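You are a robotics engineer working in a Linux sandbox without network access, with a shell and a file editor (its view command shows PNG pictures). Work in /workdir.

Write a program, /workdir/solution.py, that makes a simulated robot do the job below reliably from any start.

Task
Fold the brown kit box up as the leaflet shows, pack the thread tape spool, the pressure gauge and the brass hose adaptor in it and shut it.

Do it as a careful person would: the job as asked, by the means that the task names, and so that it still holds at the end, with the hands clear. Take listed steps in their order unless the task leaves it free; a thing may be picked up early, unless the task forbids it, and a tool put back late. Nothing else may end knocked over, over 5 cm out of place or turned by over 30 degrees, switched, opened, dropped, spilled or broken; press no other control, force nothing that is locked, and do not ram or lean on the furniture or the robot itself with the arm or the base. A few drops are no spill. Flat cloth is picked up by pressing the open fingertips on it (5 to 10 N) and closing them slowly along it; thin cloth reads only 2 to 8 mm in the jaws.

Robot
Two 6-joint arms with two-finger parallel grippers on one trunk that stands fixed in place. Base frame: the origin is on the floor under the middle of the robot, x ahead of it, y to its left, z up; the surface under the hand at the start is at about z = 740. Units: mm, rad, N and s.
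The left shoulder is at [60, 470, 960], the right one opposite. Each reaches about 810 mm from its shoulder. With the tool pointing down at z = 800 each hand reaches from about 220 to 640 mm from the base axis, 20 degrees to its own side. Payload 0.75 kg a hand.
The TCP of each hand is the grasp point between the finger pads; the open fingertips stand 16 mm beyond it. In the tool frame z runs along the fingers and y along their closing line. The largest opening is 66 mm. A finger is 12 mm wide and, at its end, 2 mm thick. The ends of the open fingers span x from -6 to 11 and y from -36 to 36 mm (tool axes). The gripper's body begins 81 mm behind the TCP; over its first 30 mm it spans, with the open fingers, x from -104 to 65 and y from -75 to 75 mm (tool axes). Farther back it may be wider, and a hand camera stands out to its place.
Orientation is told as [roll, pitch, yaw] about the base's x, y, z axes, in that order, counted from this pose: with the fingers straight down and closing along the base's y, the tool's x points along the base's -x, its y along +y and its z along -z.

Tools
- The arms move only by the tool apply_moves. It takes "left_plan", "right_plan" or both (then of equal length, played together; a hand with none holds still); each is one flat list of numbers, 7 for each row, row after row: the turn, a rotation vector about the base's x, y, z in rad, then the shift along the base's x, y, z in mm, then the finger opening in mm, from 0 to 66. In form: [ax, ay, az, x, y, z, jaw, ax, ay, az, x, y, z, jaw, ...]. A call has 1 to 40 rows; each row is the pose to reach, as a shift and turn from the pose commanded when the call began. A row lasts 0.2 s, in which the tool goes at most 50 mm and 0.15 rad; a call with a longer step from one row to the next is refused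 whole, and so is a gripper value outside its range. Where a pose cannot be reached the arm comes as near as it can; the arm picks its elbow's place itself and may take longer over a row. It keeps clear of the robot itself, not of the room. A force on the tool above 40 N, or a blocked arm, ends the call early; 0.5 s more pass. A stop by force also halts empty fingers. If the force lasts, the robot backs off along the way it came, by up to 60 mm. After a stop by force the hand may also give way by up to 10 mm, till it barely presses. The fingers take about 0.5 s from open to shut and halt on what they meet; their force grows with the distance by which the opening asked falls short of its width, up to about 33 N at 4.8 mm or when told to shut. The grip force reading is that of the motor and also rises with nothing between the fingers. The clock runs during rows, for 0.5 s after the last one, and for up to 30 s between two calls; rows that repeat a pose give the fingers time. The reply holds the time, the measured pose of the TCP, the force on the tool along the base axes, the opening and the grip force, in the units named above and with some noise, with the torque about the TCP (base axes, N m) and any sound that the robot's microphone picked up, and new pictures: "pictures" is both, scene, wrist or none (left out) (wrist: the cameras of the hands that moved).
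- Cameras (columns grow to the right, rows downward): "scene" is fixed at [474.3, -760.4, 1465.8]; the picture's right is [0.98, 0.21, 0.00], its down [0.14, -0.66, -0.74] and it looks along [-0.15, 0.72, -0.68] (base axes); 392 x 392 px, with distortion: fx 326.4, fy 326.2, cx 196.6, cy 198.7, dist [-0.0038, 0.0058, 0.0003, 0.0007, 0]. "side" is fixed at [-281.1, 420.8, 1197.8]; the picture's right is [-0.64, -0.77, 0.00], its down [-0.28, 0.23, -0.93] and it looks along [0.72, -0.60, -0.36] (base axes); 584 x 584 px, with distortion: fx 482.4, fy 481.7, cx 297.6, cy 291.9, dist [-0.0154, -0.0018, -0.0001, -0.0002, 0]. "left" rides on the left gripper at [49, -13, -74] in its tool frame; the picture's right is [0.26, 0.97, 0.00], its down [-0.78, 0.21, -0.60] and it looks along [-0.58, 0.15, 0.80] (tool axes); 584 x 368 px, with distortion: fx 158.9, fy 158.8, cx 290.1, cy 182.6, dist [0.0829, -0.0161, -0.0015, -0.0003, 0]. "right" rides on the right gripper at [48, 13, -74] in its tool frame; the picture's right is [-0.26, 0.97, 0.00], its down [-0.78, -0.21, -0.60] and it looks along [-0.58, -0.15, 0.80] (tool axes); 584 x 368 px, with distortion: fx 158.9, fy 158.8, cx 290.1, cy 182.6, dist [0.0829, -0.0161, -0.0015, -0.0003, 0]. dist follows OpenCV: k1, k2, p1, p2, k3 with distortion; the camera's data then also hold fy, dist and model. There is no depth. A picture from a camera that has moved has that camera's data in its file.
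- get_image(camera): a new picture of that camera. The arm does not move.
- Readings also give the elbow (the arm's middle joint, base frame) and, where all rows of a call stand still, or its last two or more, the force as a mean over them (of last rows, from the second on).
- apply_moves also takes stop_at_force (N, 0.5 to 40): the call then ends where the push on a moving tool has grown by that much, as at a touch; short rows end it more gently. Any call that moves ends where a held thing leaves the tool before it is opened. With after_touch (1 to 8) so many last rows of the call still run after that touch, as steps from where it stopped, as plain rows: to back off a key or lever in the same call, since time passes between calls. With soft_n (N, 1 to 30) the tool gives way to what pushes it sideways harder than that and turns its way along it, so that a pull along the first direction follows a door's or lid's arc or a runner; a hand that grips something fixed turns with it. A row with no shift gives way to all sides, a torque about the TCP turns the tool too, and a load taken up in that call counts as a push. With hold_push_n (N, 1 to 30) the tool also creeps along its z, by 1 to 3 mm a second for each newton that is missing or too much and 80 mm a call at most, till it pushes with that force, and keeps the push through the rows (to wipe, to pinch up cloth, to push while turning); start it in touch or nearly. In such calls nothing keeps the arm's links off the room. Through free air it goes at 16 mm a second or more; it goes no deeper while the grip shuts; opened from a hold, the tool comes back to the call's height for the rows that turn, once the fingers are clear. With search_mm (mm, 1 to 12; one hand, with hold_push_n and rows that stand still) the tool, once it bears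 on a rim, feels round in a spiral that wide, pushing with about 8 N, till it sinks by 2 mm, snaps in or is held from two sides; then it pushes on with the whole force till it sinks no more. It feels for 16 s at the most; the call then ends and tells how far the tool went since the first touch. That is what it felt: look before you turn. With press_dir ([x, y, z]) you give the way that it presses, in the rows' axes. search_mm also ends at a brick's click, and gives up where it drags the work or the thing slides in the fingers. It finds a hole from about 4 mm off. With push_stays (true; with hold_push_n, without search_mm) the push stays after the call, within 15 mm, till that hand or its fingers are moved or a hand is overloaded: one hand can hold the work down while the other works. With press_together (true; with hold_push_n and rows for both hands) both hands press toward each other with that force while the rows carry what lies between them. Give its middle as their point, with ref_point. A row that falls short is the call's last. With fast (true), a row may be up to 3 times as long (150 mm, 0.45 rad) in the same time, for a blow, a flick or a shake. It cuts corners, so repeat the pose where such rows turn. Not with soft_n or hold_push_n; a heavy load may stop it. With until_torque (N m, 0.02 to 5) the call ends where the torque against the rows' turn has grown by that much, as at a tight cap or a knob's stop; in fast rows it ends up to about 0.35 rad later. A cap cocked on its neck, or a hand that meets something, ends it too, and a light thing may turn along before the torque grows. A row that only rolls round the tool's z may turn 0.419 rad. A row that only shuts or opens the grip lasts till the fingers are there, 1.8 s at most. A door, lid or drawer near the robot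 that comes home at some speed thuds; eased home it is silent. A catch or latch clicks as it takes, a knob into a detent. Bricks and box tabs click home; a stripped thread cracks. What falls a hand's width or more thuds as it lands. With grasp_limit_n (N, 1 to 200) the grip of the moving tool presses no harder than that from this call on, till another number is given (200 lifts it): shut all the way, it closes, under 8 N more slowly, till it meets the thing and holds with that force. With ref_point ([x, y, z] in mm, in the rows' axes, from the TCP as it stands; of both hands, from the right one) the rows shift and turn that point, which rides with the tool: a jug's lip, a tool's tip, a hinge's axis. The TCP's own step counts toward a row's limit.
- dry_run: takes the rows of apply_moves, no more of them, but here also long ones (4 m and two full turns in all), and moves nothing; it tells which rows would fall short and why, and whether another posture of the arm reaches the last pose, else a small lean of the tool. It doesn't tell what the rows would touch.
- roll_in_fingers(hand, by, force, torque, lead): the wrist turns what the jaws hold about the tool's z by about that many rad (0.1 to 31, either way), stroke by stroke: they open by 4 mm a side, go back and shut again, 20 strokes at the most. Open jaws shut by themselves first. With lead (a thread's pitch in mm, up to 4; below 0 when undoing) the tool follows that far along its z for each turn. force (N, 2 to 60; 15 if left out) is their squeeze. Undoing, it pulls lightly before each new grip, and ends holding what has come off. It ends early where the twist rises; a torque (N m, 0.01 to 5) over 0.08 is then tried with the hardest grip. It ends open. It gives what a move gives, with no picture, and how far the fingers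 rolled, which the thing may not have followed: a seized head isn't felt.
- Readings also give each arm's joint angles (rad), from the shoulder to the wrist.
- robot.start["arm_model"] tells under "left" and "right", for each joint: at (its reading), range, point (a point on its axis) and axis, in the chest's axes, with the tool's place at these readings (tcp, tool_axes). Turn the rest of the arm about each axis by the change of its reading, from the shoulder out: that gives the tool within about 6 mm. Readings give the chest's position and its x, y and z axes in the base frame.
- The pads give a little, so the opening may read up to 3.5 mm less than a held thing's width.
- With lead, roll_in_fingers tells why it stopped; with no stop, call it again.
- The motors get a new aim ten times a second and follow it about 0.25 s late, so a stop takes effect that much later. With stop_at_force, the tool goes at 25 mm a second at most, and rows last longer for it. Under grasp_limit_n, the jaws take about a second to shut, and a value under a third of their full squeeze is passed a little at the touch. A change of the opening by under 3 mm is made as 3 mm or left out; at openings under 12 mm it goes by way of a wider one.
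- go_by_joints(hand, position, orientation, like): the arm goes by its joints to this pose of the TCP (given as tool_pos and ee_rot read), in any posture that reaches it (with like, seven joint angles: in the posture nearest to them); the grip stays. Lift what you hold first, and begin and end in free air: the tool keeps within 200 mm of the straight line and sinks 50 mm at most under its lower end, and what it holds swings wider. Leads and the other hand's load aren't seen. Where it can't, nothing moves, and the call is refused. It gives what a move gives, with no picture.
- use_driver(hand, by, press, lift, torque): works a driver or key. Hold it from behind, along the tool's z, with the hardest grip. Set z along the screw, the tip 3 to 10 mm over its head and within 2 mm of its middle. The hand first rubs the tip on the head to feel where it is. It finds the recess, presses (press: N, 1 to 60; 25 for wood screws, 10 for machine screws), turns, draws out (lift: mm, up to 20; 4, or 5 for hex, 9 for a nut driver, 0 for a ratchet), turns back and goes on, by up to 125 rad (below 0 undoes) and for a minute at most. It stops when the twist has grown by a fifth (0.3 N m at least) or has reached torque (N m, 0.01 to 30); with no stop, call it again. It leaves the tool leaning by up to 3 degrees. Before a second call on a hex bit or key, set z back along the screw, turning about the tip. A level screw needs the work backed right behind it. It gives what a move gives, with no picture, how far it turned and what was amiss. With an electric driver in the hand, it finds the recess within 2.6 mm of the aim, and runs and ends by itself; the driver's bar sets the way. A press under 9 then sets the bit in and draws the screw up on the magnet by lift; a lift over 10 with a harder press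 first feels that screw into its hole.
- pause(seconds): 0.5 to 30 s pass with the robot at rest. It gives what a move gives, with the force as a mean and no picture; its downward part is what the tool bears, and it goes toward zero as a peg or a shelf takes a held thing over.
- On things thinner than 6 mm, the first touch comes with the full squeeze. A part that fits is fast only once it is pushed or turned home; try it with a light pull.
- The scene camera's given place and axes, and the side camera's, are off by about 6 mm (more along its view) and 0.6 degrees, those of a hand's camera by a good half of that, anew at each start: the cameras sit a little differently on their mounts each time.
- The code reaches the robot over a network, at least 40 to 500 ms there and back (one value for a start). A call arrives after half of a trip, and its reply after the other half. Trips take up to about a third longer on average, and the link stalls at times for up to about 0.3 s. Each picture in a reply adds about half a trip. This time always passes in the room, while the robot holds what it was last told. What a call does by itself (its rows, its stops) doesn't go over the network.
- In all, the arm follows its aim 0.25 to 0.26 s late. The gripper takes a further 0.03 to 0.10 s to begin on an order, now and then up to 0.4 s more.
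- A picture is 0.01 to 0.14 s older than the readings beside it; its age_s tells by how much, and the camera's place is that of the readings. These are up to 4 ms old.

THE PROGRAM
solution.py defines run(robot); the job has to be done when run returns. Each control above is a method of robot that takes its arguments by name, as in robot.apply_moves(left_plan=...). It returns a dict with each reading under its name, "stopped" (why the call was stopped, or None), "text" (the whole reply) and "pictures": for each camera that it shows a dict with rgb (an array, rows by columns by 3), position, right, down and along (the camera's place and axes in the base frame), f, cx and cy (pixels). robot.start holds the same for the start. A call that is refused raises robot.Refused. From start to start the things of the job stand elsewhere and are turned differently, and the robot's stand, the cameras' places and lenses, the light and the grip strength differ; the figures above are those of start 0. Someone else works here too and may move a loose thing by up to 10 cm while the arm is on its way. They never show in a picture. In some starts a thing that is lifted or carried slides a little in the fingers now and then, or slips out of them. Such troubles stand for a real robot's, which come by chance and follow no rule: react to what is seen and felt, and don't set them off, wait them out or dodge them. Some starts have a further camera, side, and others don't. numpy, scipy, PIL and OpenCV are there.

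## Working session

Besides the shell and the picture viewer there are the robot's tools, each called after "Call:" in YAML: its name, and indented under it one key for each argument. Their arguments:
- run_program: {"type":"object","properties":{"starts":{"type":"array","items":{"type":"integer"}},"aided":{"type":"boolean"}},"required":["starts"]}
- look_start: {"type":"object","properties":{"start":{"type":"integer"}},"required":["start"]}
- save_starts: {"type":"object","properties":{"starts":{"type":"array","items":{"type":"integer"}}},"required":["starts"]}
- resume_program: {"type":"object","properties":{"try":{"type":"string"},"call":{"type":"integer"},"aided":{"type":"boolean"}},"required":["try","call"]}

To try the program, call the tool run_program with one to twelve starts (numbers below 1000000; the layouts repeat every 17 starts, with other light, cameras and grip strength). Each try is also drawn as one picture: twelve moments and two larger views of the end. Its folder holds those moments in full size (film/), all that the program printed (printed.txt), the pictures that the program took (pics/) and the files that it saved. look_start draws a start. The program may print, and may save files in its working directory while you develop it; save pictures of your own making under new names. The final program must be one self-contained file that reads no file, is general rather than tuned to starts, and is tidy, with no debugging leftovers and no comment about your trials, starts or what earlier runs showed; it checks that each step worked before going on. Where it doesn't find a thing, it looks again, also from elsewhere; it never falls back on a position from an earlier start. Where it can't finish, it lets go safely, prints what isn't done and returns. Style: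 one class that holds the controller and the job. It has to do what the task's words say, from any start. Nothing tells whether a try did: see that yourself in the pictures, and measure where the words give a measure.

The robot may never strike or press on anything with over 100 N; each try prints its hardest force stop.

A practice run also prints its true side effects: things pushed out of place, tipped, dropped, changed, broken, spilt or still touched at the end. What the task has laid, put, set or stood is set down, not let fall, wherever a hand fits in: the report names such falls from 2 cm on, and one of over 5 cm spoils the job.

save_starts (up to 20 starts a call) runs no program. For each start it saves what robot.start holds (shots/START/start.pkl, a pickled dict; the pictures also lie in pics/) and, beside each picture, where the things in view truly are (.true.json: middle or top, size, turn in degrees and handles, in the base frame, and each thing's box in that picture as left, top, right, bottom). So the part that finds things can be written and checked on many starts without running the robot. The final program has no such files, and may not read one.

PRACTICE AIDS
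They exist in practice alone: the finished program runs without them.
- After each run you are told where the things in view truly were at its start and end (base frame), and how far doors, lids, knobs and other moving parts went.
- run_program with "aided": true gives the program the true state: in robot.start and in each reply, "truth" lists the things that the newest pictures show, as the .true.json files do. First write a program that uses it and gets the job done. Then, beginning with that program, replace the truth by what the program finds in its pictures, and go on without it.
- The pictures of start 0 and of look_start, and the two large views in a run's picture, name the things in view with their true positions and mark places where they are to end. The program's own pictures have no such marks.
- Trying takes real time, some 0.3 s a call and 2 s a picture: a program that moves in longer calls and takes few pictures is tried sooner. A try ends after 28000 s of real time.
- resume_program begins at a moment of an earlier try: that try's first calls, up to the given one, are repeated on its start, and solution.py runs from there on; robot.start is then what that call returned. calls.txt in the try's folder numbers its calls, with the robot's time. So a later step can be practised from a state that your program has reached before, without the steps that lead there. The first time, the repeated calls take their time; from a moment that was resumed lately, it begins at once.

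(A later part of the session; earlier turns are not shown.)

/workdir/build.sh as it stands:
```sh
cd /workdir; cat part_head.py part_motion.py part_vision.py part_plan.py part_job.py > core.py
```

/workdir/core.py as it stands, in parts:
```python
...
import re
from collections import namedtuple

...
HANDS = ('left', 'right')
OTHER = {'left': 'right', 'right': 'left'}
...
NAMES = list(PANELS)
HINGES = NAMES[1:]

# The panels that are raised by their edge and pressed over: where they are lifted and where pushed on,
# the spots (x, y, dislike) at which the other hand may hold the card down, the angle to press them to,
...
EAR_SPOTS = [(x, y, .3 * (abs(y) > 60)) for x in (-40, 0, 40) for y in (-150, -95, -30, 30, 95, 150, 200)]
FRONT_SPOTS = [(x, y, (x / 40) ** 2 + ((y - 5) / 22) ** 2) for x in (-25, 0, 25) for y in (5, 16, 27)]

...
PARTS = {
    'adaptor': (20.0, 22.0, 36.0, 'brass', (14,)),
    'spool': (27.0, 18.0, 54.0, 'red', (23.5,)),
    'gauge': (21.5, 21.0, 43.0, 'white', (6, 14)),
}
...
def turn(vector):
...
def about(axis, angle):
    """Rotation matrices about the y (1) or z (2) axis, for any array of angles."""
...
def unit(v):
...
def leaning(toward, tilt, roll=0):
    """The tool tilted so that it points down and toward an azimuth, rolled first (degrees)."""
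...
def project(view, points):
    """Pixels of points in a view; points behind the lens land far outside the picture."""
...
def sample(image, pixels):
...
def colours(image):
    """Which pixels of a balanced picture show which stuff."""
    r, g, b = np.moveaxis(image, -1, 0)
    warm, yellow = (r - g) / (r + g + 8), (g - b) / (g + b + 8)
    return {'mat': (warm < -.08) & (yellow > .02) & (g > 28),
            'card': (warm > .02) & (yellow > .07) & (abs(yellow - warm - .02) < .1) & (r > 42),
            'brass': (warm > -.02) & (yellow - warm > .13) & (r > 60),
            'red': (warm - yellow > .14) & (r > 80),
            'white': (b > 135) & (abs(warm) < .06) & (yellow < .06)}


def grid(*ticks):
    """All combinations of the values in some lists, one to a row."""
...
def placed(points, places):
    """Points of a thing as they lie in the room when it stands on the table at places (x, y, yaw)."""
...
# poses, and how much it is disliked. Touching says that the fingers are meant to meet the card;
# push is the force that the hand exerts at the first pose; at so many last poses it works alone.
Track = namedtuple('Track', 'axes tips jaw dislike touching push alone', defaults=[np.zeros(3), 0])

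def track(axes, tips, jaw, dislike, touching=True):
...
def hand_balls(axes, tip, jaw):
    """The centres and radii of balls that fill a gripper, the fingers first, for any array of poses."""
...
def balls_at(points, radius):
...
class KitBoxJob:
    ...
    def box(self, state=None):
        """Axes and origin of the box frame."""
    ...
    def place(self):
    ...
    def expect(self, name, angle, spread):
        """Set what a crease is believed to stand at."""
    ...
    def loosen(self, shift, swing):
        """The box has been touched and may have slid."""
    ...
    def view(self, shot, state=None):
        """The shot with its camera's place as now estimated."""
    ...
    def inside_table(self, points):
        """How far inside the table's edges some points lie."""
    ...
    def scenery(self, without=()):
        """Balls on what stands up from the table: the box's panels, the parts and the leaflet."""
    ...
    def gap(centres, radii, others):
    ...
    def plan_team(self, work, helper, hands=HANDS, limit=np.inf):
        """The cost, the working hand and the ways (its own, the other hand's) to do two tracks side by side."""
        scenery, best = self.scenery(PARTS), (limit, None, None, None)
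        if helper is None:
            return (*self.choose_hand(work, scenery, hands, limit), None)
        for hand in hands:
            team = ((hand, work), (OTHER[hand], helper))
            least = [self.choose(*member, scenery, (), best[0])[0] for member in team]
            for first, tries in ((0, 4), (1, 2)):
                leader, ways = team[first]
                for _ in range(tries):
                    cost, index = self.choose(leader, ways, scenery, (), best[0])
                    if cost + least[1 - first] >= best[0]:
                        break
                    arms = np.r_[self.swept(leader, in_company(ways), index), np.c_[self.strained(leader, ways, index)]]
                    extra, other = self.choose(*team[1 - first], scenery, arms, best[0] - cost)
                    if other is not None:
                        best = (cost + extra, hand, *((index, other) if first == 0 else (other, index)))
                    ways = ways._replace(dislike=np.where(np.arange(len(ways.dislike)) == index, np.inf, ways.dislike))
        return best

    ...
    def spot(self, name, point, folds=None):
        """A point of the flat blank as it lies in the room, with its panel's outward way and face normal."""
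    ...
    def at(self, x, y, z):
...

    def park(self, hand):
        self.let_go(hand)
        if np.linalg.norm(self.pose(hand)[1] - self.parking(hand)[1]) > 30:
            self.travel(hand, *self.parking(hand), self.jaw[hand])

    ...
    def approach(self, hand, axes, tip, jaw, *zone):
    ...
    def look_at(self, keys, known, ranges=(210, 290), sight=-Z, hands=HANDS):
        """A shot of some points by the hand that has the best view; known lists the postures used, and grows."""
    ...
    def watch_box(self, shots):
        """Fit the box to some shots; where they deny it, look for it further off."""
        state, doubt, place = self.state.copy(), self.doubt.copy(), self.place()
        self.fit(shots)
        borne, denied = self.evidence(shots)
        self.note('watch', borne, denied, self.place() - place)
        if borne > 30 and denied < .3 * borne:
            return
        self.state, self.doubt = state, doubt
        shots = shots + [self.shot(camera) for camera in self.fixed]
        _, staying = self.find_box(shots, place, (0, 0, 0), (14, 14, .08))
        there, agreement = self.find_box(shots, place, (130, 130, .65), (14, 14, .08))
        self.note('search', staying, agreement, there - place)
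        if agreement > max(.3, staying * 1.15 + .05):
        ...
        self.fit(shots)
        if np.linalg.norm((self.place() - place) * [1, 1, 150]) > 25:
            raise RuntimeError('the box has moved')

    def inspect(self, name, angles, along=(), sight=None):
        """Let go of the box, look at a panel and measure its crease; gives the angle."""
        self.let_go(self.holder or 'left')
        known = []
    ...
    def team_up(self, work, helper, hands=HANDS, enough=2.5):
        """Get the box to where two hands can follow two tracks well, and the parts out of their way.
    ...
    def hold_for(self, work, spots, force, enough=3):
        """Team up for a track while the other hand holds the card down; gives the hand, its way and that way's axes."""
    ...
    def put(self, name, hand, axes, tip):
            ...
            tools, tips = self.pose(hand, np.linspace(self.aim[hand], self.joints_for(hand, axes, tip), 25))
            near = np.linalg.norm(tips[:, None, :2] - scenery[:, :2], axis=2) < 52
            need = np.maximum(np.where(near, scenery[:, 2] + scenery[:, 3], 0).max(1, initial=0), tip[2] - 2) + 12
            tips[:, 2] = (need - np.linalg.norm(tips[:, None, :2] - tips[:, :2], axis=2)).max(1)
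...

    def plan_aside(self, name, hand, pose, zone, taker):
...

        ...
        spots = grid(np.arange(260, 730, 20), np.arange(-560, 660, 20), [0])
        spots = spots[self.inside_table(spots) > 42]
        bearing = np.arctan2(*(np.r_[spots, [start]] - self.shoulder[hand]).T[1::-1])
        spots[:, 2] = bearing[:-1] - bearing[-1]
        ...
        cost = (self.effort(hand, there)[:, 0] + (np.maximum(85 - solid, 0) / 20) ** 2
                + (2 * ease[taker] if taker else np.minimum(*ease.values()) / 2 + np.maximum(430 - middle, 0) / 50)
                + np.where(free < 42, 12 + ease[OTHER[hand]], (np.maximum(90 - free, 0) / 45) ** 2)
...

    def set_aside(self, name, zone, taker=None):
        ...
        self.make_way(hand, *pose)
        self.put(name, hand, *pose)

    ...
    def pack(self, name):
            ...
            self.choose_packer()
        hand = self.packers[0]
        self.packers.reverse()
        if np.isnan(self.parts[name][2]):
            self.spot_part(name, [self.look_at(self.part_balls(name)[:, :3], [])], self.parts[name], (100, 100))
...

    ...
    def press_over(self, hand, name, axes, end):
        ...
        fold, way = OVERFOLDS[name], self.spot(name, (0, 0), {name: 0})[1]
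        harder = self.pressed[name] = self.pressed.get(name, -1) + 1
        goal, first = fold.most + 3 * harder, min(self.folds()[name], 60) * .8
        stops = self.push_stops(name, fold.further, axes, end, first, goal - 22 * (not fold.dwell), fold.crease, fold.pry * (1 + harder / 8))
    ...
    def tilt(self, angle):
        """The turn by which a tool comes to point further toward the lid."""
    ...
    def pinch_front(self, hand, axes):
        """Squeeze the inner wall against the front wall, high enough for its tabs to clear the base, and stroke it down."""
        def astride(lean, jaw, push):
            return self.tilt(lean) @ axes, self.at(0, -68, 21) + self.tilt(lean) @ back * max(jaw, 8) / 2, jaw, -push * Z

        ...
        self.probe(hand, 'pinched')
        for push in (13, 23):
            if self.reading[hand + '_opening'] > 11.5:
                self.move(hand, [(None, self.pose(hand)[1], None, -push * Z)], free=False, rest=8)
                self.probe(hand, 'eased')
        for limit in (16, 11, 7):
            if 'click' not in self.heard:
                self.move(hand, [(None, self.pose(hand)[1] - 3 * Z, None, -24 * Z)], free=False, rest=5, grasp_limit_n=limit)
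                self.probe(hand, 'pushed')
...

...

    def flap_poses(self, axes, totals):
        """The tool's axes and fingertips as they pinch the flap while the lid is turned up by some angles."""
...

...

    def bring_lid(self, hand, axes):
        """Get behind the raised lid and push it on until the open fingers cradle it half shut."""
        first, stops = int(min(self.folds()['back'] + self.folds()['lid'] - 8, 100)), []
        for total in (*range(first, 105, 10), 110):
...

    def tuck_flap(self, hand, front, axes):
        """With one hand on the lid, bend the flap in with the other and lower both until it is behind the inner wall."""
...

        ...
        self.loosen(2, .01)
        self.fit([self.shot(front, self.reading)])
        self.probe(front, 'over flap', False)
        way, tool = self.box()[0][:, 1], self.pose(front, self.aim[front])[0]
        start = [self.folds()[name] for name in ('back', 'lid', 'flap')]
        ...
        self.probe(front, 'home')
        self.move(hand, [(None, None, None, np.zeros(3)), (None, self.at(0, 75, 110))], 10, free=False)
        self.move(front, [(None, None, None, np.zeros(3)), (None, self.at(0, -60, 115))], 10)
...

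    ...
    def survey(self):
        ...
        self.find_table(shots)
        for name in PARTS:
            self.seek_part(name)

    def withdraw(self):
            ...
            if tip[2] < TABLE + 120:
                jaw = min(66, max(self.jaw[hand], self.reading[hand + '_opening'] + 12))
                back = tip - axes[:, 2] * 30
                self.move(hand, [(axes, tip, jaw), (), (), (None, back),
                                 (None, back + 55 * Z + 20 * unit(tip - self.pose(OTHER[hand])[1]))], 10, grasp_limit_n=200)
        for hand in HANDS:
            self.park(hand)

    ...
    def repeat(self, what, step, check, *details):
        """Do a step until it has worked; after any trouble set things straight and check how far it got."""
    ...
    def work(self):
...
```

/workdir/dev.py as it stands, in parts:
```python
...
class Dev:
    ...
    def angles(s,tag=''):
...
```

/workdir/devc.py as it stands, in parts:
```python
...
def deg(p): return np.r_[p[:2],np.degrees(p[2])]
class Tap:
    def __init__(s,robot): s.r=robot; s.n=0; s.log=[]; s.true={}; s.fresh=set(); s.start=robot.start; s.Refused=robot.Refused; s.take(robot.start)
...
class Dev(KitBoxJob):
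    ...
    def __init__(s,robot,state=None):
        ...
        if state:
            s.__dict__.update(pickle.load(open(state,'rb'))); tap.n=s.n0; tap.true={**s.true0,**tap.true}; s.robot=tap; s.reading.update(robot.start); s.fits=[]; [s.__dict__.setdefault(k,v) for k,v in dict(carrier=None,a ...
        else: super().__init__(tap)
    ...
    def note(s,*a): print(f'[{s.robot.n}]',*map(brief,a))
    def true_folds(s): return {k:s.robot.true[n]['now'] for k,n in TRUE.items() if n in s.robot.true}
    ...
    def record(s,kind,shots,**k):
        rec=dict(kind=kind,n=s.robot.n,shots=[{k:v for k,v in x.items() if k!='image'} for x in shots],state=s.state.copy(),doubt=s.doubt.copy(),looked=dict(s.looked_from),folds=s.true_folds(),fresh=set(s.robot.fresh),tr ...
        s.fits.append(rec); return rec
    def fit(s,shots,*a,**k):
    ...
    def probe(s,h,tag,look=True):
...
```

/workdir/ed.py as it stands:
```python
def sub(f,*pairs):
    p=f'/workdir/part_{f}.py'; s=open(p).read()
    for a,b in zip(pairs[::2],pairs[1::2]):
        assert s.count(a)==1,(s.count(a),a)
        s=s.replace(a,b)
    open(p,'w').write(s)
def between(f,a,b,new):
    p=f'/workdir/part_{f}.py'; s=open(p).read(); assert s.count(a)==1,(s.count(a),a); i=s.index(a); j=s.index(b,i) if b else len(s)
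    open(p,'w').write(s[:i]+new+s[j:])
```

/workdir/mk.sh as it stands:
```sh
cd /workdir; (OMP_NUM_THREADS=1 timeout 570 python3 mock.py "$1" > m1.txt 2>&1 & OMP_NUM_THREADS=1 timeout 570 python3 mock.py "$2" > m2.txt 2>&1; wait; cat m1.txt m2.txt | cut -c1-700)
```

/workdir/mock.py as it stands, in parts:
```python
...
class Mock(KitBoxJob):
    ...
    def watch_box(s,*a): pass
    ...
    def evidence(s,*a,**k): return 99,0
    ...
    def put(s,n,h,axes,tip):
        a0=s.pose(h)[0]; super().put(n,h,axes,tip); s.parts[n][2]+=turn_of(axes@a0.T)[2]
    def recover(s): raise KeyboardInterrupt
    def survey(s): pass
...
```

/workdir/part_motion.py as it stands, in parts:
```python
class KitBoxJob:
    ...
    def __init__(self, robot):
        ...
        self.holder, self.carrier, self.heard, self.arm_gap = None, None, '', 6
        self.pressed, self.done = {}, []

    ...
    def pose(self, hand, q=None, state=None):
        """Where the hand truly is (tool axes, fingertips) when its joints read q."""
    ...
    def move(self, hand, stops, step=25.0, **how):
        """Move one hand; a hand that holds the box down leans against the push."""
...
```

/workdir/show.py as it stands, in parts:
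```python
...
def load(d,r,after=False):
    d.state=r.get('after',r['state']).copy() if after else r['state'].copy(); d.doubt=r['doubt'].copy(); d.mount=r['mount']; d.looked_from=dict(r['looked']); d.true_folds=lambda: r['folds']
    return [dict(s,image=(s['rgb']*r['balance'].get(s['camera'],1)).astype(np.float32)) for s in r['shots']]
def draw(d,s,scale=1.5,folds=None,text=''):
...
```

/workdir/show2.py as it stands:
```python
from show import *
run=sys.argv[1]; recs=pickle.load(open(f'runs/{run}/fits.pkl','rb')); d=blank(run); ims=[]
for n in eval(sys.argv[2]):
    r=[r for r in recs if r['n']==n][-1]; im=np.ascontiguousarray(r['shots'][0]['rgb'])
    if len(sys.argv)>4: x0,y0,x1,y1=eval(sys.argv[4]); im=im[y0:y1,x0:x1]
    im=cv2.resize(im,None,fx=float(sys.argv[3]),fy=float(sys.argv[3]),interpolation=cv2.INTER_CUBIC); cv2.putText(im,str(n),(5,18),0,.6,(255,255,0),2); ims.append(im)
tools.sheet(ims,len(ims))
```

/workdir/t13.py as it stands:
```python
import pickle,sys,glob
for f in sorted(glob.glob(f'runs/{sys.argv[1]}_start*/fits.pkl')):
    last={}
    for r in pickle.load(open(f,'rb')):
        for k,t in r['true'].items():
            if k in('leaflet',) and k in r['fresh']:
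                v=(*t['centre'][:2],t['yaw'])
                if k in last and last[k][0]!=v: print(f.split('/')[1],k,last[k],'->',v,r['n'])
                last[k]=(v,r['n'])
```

```bash
cd /workdir && cat > e7.py <<'EOF'
from ed import *
sub('head',"""push is the force that the hand exerts at the first pose; at so many last poses it works alone.
Track = namedtuple('Track', 'axes tips jaw dislike touching push alone', defaults=[np.zeros(3), 0])""",
"""push is the force that the hand exerts at the first pose; at so many last poses it works alone;
# and the panels that it takes along are not in its way.
Track = namedtuple('Track', 'axes tips jaw dislike touching push alone takes', defaults=[np.zeros(3), 0, ()])""",
"""FRONT_SPOTS = [""","""BASE_SPOTS = [(x, y, (x / 60) ** 2 + ((y - 20) / 50) ** 2) for x in (-30, 0, 30) for y in (-5, 20, 45)]
FRONT_SPOTS = [""",
"""HINGES = NAMES[1:]
""","""HINGES = NAMES[1:]
LID = ('lid', 'flap', 'wing+', 'wing-')
""",
"""'brass': (warm > -.02) & (yellow - warm > .13) & (r > 60),""","""'brass': (warm > -.025) & (yellow - warm > np.where(g > 205, .07, .13)) & (yellow > .06) & (r > 60),""",
"from collections import namedtuple","from collections import Counter, namedtuple")
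sub('motion',"self.pressed, self.done = {}, []","self.tries, self.done = Counter(), []")
sub('plan',"scenery, best = self.scenery(PARTS), (limit, None, None, None)","scenery, best = self.scenery([*PARTS, *work.takes]), (limit, None, None, None)")
sub('job',
"""        if np.linalg.norm((self.place() - place) * [1, 1, 150]) > 25:
            raise RuntimeError('the box has moved')
""","""        if np.linalg.norm((self.place() - place) * [1, 1, 150]) > 25:
            raise RuntimeError('the box has moved')
        borne, denied = self.evidence(shots)
        if denied > 2 * borne + 30:
            raise RuntimeError('the box is not to be seen')
""",
"""            near = np.linalg.norm(tips[:, None, :2] - scenery[:, :2], axis=2) < 52
""","""            for _ in range(12):
                tight = self.gap(*hand_balls(tools[2:-2], tips[2:-2], 66), balls_at(self.obstacles, 10)) < 25
                tips[2:-2] += 10 * tight[:, None] * unit((self.shoulder[hand] - tips[2:-2]) * [1, 1, 0])
            near = np.linalg.norm(tips[:, None, :2] - scenery[:, :2], axis=2) < 52
""",
"""        spots = spots[self.inside_table(spots) > 42]
""","""        spots = spots[(self.inside_table(spots) > 42) & (np.linalg.norm((spots - self.place())[:, :2], axis=1) > 100)]
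""",
"np.minimum(*ease.values()) / 2 + np.maximum(430 - middle, 0) / 50)","np.minimum(*ease.values()) + np.maximum(430 - middle, 0) / 50)",
"""        hand = self.packers[0]
        self.packers.reverse()
""","""        hand = self.packers[self.count(name) // 2 % 2]
""",
"""        self.packers.reverse()
        self.put(""","""        self.put(""",
"""        harder = self.pressed[name] = self.pressed.get(name, -1) + 1
""","""        harder = self.count(name)
""",
"""    def park(self, hand):""","""    def count(self, name):
        \"\"\"Count a try at something; gives the number of earlier ones.\"\"\"
        self.tries[name] += 1
        return self.tries[name] - 1

    def park(self, hand):""",
"""        for push in (13, 23):
            if self.reading[hand + '_opening'] > 11.5:
""","""        hopeful = self.count('front') > 1 or self.reading[hand + '_opening'] < 14
        for push in (13, 23):
            if hopeful and self.reading[hand + '_opening'] > 9.5:
""",
"""            if 'click' not in self.heard:
                self.move(hand, [(None, self.pose(hand)[1] - 3""","""            if hopeful and 'click' not in self.heard:
                self.move(hand, [(None, self.pose(hand)[1] - 3""",
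"""        \"\"\"Squeeze the inner wall against the front wall, high enough for its tabs to clear the base, and stroke it down.\"\"\"
""","""        \"\"\"Squeeze the inner wall against the front wall and stroke it down so that its tabs click.

        While its crease is still fresh the tabs stall on the base; each squeeze bends the crease further for the next.
        \"\"\"
""",
"""                jaw = min(66, max(self.jaw[hand], self.reading[hand + '_opening'] + 12))
                back = tip - axes[:, 2] * 30
                self.move(hand, [(axes, tip, jaw), (), (), (None, back),
                                 (None, back + 55 * Z + 20 * unit(tip - self.pose(OTHER[hand])[1]))], 10, grasp_limit_n=200)
""","""                back = tip - axes[:, 2] * 35
                self.move(hand, [(axes, tip + 2 * Z, min(66, self.reading[hand + '_opening'] + 14)), (), (), (None, (tip + back) / 2, 66),
                                 (), (None, back), (None, back + 55 * Z + 20 * unit(tip - self.pose(OTHER[hand])[1]))],
                          10, grasp_limit_n=200)
""",
"""        for name in PARTS:
            self.repeat(f'pack""","""        self.repeat('raise the lid', self.raise_lid, self.lid_is_raised)
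        for name in PARTS:
            self.repeat(f'pack""")
between('job','    def flap_poses(','    def bring_lid(','''    def lid_stances(self, toward, lean):
        """Ways to lean the tool along the box's y, with the jaws closing in that plane: axes, dislike."""
        options = [(aside, roll) for aside in range(-24, 25, 8) for roll in (0, 180)]
        return (self.box()[0] @ np.array([leaning(toward, lean, roll) @ about(1, np.radians(aside)) for aside, roll in options]),
                np.array([(aside / 18) ** 2 for aside, _ in options]))

    @staticmethod
    def lid_chain(total):
        """How the creases of back wall and lid share a turn."""
        lid = max(total - 90, min(total * .28, 12))
        return {'back': total - lid, 'lid': lid}

    def flap_poses(self, axes, totals):
        """The tool's axes and fingertips as they pinch the flap while the lid is turned up by some angles."""
        return [(self.tilt(total) @ axes, self.spot('flap', (0, 265), self.lid_chain(total))[0]) for total in totals]

    def raise_lid(self):
        """Pinch the flap and turn the lid up by it, so far that it springs back to stand clear of the table."""
        first, last = self.folds()['back'] + self.folds()['lid'], 60 + 6 * self.count('lid')
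        axes, dislike = self.lid_stances(-90, 90 - self.folds()['flap'])
        tools, tips = zip(*self.flap_poses(axes, (first, first, 30, last)))
        tips = np.array(tips) + np.eye(4)[0, :, None] * 50 * self.spot('flap', (0, 0))[1]
        hand, _, axes = self.hold_for(track(np.stack(tools, 1), tips, 28, dislike), BASE_SPOTS, 14)
        tip = self.flap_poses(axes, [first])[0][1]
        self.approach(hand, axes, tip - 50 * axes[:, 2], 28)
        poses = self.flap_poses(self.tilt(-first) @ axes, np.r_[np.linspace(first, last, 15), np.linspace(last, last * .42, 5)])
        self.move(hand, poses[:1], 10)
        self.move(hand, [(None, None, 12), (None, None, 0), (), ()], free=False)
        self.probe(hand, 'pinched')
        self.expect('back', 22, 5)
        self.move(hand, poses[:15], 12, free=False, rest=5)
        self.probe(hand, 'lifted')
        tool, tip = poses[-1]
        self.move(hand, poses[15:] + [(None, None, 40), (), (), (None, tip - 45 * tool[:, 2])], 12)
        return self.lid_is_raised()

    def lid_is_raised(self):
        self.expect('lid', 1, 3)
        return self.inspect('back', np.arange(0, 49, 3.0), LID, unit(self.box()[0] @ [0, -.5, -1])) > 15

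    def shut_lid(self):
        """Swing the back wall and the lid up, tuck the flap in behind the inner wall and press the lid home."""
        (rear, dislike), (fore, _) = self.lid_stances(-90, 42), self.lid_stances(90, 50)
        rear = track(rear, [self.at(0, y, z) for y, z in ((280, 30), (90, 150), (48, 55), (46, 32))], 30, dislike)
        fore = track(fore, [self.at(0, y, z) for y, z in ((-66, 53), (-108, 125), (-27, 59))], 8, dislike)
        hand, rear, fore, index, other = self.team_up(rear._replace(takes=LID), fore)
        front, axes = OTHER[hand], rear.axes[index, 0]
        self.approach(front, fore.axes[other, 0], self.at(0, -84, 85), 8)
        self.move(front, [(None, self.at(0, -68, 62))])
        self.holder = front
        self.move(front, [(None, self.at(0, -65.5, 51)), (None, None, None, -14 * Z)], 4, free=False)
        self.bring_lid(hand, axes)
        self.holder = None
        self.move(front, [(None, self.at(0, -68, 55), None, np.zeros(3)), (None, self.at(0, -105, 65), 0)], 12, rest=0)
        self.tuck_flap(hand, front, axes)
        return self.lid_is_shut()

    def lid_is_shut(self):
        """Whether the lid is seen to lie flat on the box and to hide the spool; else it is taken to stand as it looks."""
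        flap = min(self.folds()['flap'], 58)
        states = [{'back': back, 'lid': lid, 'flap': 86 if lid > 85 else flap} for back, lid in (
            (88, 93), (88, 82), (88, 70), (88, 56), (88, 42), (54, 54), (51, 42), (50, 28), (50, 12), (36, 3), (24, 1), (13, 1))]
        known, scores = [], np.zeros(len(states))
        for hand in HANDS:
            self.park(hand)
        for sight in ((0, .5, -1), (-.7, .3, -1), (.7, .3, -1)):
            shot = self.look_at(np.array([self.at(*corner) for corner in grid((-80, 80), (-70, 120), (0, 80))]), known,
                                (260, 330), unit(self.box()[0] @ sight))
            self.loosen(4, .03)
            top = project(self.view(shot), placed(grid(range(-72, 73, 3), range(-52, 53, 3), [52]), self.place()))
            scores[:2] -= 1e3 * (colours(sample(shot['image'], top[None]))['red'].mean() > .01)
            state, doubt, fits = self.state.copy(), self.doubt.copy(), []
            for i, folds in enumerate(states):
                self.state, self.doubt = state.copy(), doubt.copy()
                for name, angle in folds.items():
                    self.expect(name, angle, 2)
                self.fit([shot], (10, 5, 2.5))
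                borne, denied = self.evidence([shot])
                scores[i] += borne - 2 * denied
                fits.append((self.state, self.doubt))
            self.state, self.doubt = fits[scores.argmax()]
            self.note('lid', scores, [self.true_folds().get(k) for k in ('back', 'lid', 'flap')])
            self.watch_box([shot])
            if len(known) > 1 and abs(scores[0] - scores[1:].max()) > 6:
                break
        return scores.argmax() == 0

''')
sub('job',"first, stops = int(min(self.folds()['back'] + self.folds()['lid'] - 8, 100)), []","first, stops = int(np.clip(self.folds()['back'] + self.folds()['lid'] - 8, 9, 100)), []",
"""        self.fit([self.shot(front, self.reading)])
        self.probe(front, 'over flap', False)
""","""        shots = [self.shot(front, self.reading)]
        self.fit(shots)
        self.probe(front, 'over flap', False)
""",
"self.move(hand, [(None, None, None, np.zeros(3)), (None, self.at(0, 75, 110))], 10, free=False)","self.move(hand, [(None, None, None, np.zeros(3)), (None, self.at(0, 75, 110)), (None, self.at(0, 135, 140))], 10, free=False)")
EOF
python3 e7.py && sh build.sh && sed -i "s/dict(carrier=None,/dict(tries=Counter(),carrier=None,/" devc.py && python3 - <<'EOF'
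s=open('/workdir/mock.py').read()
s=s.replace("    def recover(s)","    def lid_is_shut(s): return True\n    def recover(s)")
open('/workdir/mock.py','w').write(s)
EOF
sh mk.sh "[6,0,13,3]" "[16,9,2,15]"
```

```text
6 97s sim 774s  [ad r 602,-319] [sp r 541,-240] [ga l 563,220] side+:4.3 >l(410,100,53) side-:1.1 be+:1.0 be-:1.9 fe+:2.5 fe-:2.9 >l(410,69,23) front wall:2.7 >l(565,-24,68) flap:4.9 wing+:1.1 wing-:3.4 >l(379,7,-7) lid:0.7 >l(410,-55,-37) adaptor:1.1 spool:0.2 [ga l 299,39] gauge:0.0 >r(441,-55,-7) lid:0.4
0 86s sim 728s  [ga r 581,-360] side+:2.3 >l(376,161,189) side-:1.1 fe-:1.1 be+:1.8 >l(438,192,159) fe+:0.5 be-:1.9 >l(376,99,174) front wall:1.9 flap:3.9 wing-:1.8 >l(376,161,204) wing+:2.3 >l(376,6,204) lid:0.7 >r(376,-56,204) adaptor:0.0 spool:0.2 gauge:0.1 lid:1.4
13 86s sim 846s  [sp r 601,-320] [ga l 420,-103] >l(392,152,40) side-:2.4 [ad l 360,640] >l(454,98,85) side+:1.0 fe+:0.8 >l(423,98,40) be+:0.7 be-:1.1 fe-:2.1 front wall:4.8 [ga r 540,-220] >l(547,5,70) >r(578,-26,70) flap:4.8 wing+:1.1 >l(578,98,115) wing-:1.3 >l(361,36,205) lid:1.0 >r(454,-88,280) [ad l 320,40] adaptor:0.6 spool:0.4 gauge:0.2 >r(454,-57,355) lid:0.3
3 78s sim 882s  [ga r 582,-280] [ad r 520,-200] [sp l 361,-81] >l(415,117,63) side-:1.1 >l(445,119,93) side+:1.1 fe+:0.7 >l(414,119,48) be+:0.8 be-:1.6 >l(414,57,48) fe-:1.0 >l(445,57,33) front wall:3.0 >r(507,-67,33) flap:4.6 wing+:1.3 >l(538,150,108) wing-:1.4 >l(383,57,3) lid:0.8 [sp l 561,239] >l(383,-36,-42) adaptor:0.7 [sp l 320,140] [sp r 541,-179] spool:0.2 gauge:0.0 >l(445,-67,-12) lid:0.3
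16 72s sim 719s  [ad r 378,-398] side+:2.7 >l(461,36,5) side-:1.4 >l(399,5,-25) fe+:0.5 be-:1.4 fe-:2.2 >r(368,36,-10) be+:0.6 [ga r 500,-380] front wall:1.7 >r(399,-57,5) flap:2.9 wing+:1.5 >r(492,-26,50) wing-:4.4 >r(399,36,5) lid:0.8 >l(399,-57,5) adaptor:0.2 spool:0.2 gauge:0.1 lid:0.6
9 49s sim 699s  >l(463,16,-5) side-:1.4 >l(427,-15,-50) side+:1.6 be-:0.5 fe-:0.8 fe+:1.0 >l(396,78,-5) be+:1.1 >l(365,16,-5) front wall:1.8 >r(365,-77,-5) flap:3.2 wing+:1.7 [ga r 580,-360] >r(427,-139,-5) wing-:4.8 >r(365,-15,-5) lid:0.8 adaptor:1.4 spool:0.2 gauge:0.1 lid:0.5
2 52s sim 714s  [sp r 379,-380] side+:1.4 >l(487,31,7) side-:0.9 >l(394,0,-23) fe+:0.5 be-:1.3 fe-:2.8 >r(363,31,-8) be+:0.6 front wall:1.7 >r(363,-93,-8) flap:3.5 wing+:2.4 [ad r 500,-380] >r(332,-124,-23) wing-:3.3 >r(332,-31,-23) lid:1.0 adaptor:0.3 spool:0.2 gauge:0.0 lid:1.0
15 59s sim 709s  [ga r 378,-380] side-:1.4 >r(458,-18,100) side+:1.1 >r(458,13,130) fe+:0.8 be+:1.1 be-:1.4 >r(365,44,175) fe-:0.6 front wall:2.0 flap:3.2 wing-:1.5 >l(396,168,190) wing+:6.1 >l(334,44,190) lid:0.8 >r(365,-49,190) adaptor:0.1 spool:0.2 gauge:0.1 lid:0.7
```

```bash
cd /workdir && python3 - <<'EOF'
s=open('devc.py').read()
s=s.replace("shots=[{k:v for k,v in x.items() if k!='image'} for x in shots]","shots=[packed(x) for x in shots]")
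s=s.replace("class Tap:","""def packed(x):
    if 'jpg' not in x: x['jpg']=cv2.imencode('.jpg',x['rgb'],[cv2.IMWRITE_JPEG_QUALITY,97,cv2.IMWRITE_JPEG_SAMPLING_FACTOR,cv2.IMWRITE_JPEG_SAMPLING_FACTOR_444])[1]
    return {k:v for k,v in x.items() if k not in('image','rgb')}
class Tap:""")
open('devc.py','w').write(s)
s=open('show.py').read()
s=s.replace("    return [dict(s,image=","    for s in r['shots']:\n        if 'rgb' not in s: s['rgb']=cv2.imdecode(s['jpg'],1)\n    return [dict(s,image=")
open('show.py','w').write(s)
s=open('show2.py').read()
s=s.replace("im=np.ascontiguousarray(r['shots'][0]['rgb'])","im=np.ascontiguousarray(load(d,r)[0]['rgb'])")
open('show2.py','w').write(s)
EOF
python3 -c "
from devc import *
print(len(packed({'rgb':np.zeros((50,50,3),np.uint8)})['jpg']))"
cat > ov.sh <<'EOF'
for f in /workdir/runs/$1_start*; do echo "--- ${f##*/}"; grep -E "^==|While|AGAIN|Error" $f/out.txt | grep -v -E "get at|up t" | sed -E 's/== state ([0-9]+) (fold the |pack the |lock the |find the )?/\1 /; s/ t [0-9.]+ cpu [0-9]+//; s/While trying to [a-z ]+[+-]?: /!!/; s/a move ended early \(stopped in //; s/ \(the readings.*//; s/; the commanded.*//; s/the force on the tool passed its limit at//; s/AGAIN .*/AGAIN/; s/front ear/fe/; s/back ear/be/' | tr '\n' ';' | cut -c1-1100; echo; done
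EOF
df -h /workdir | tail -1; free -m | head -2
```

```text
714
/dev/vda        252G  5.4G   76G   7% /
               total        used        free      shared  buff/cache   available
Mem:            3984         364        3453          13         399        3620
```

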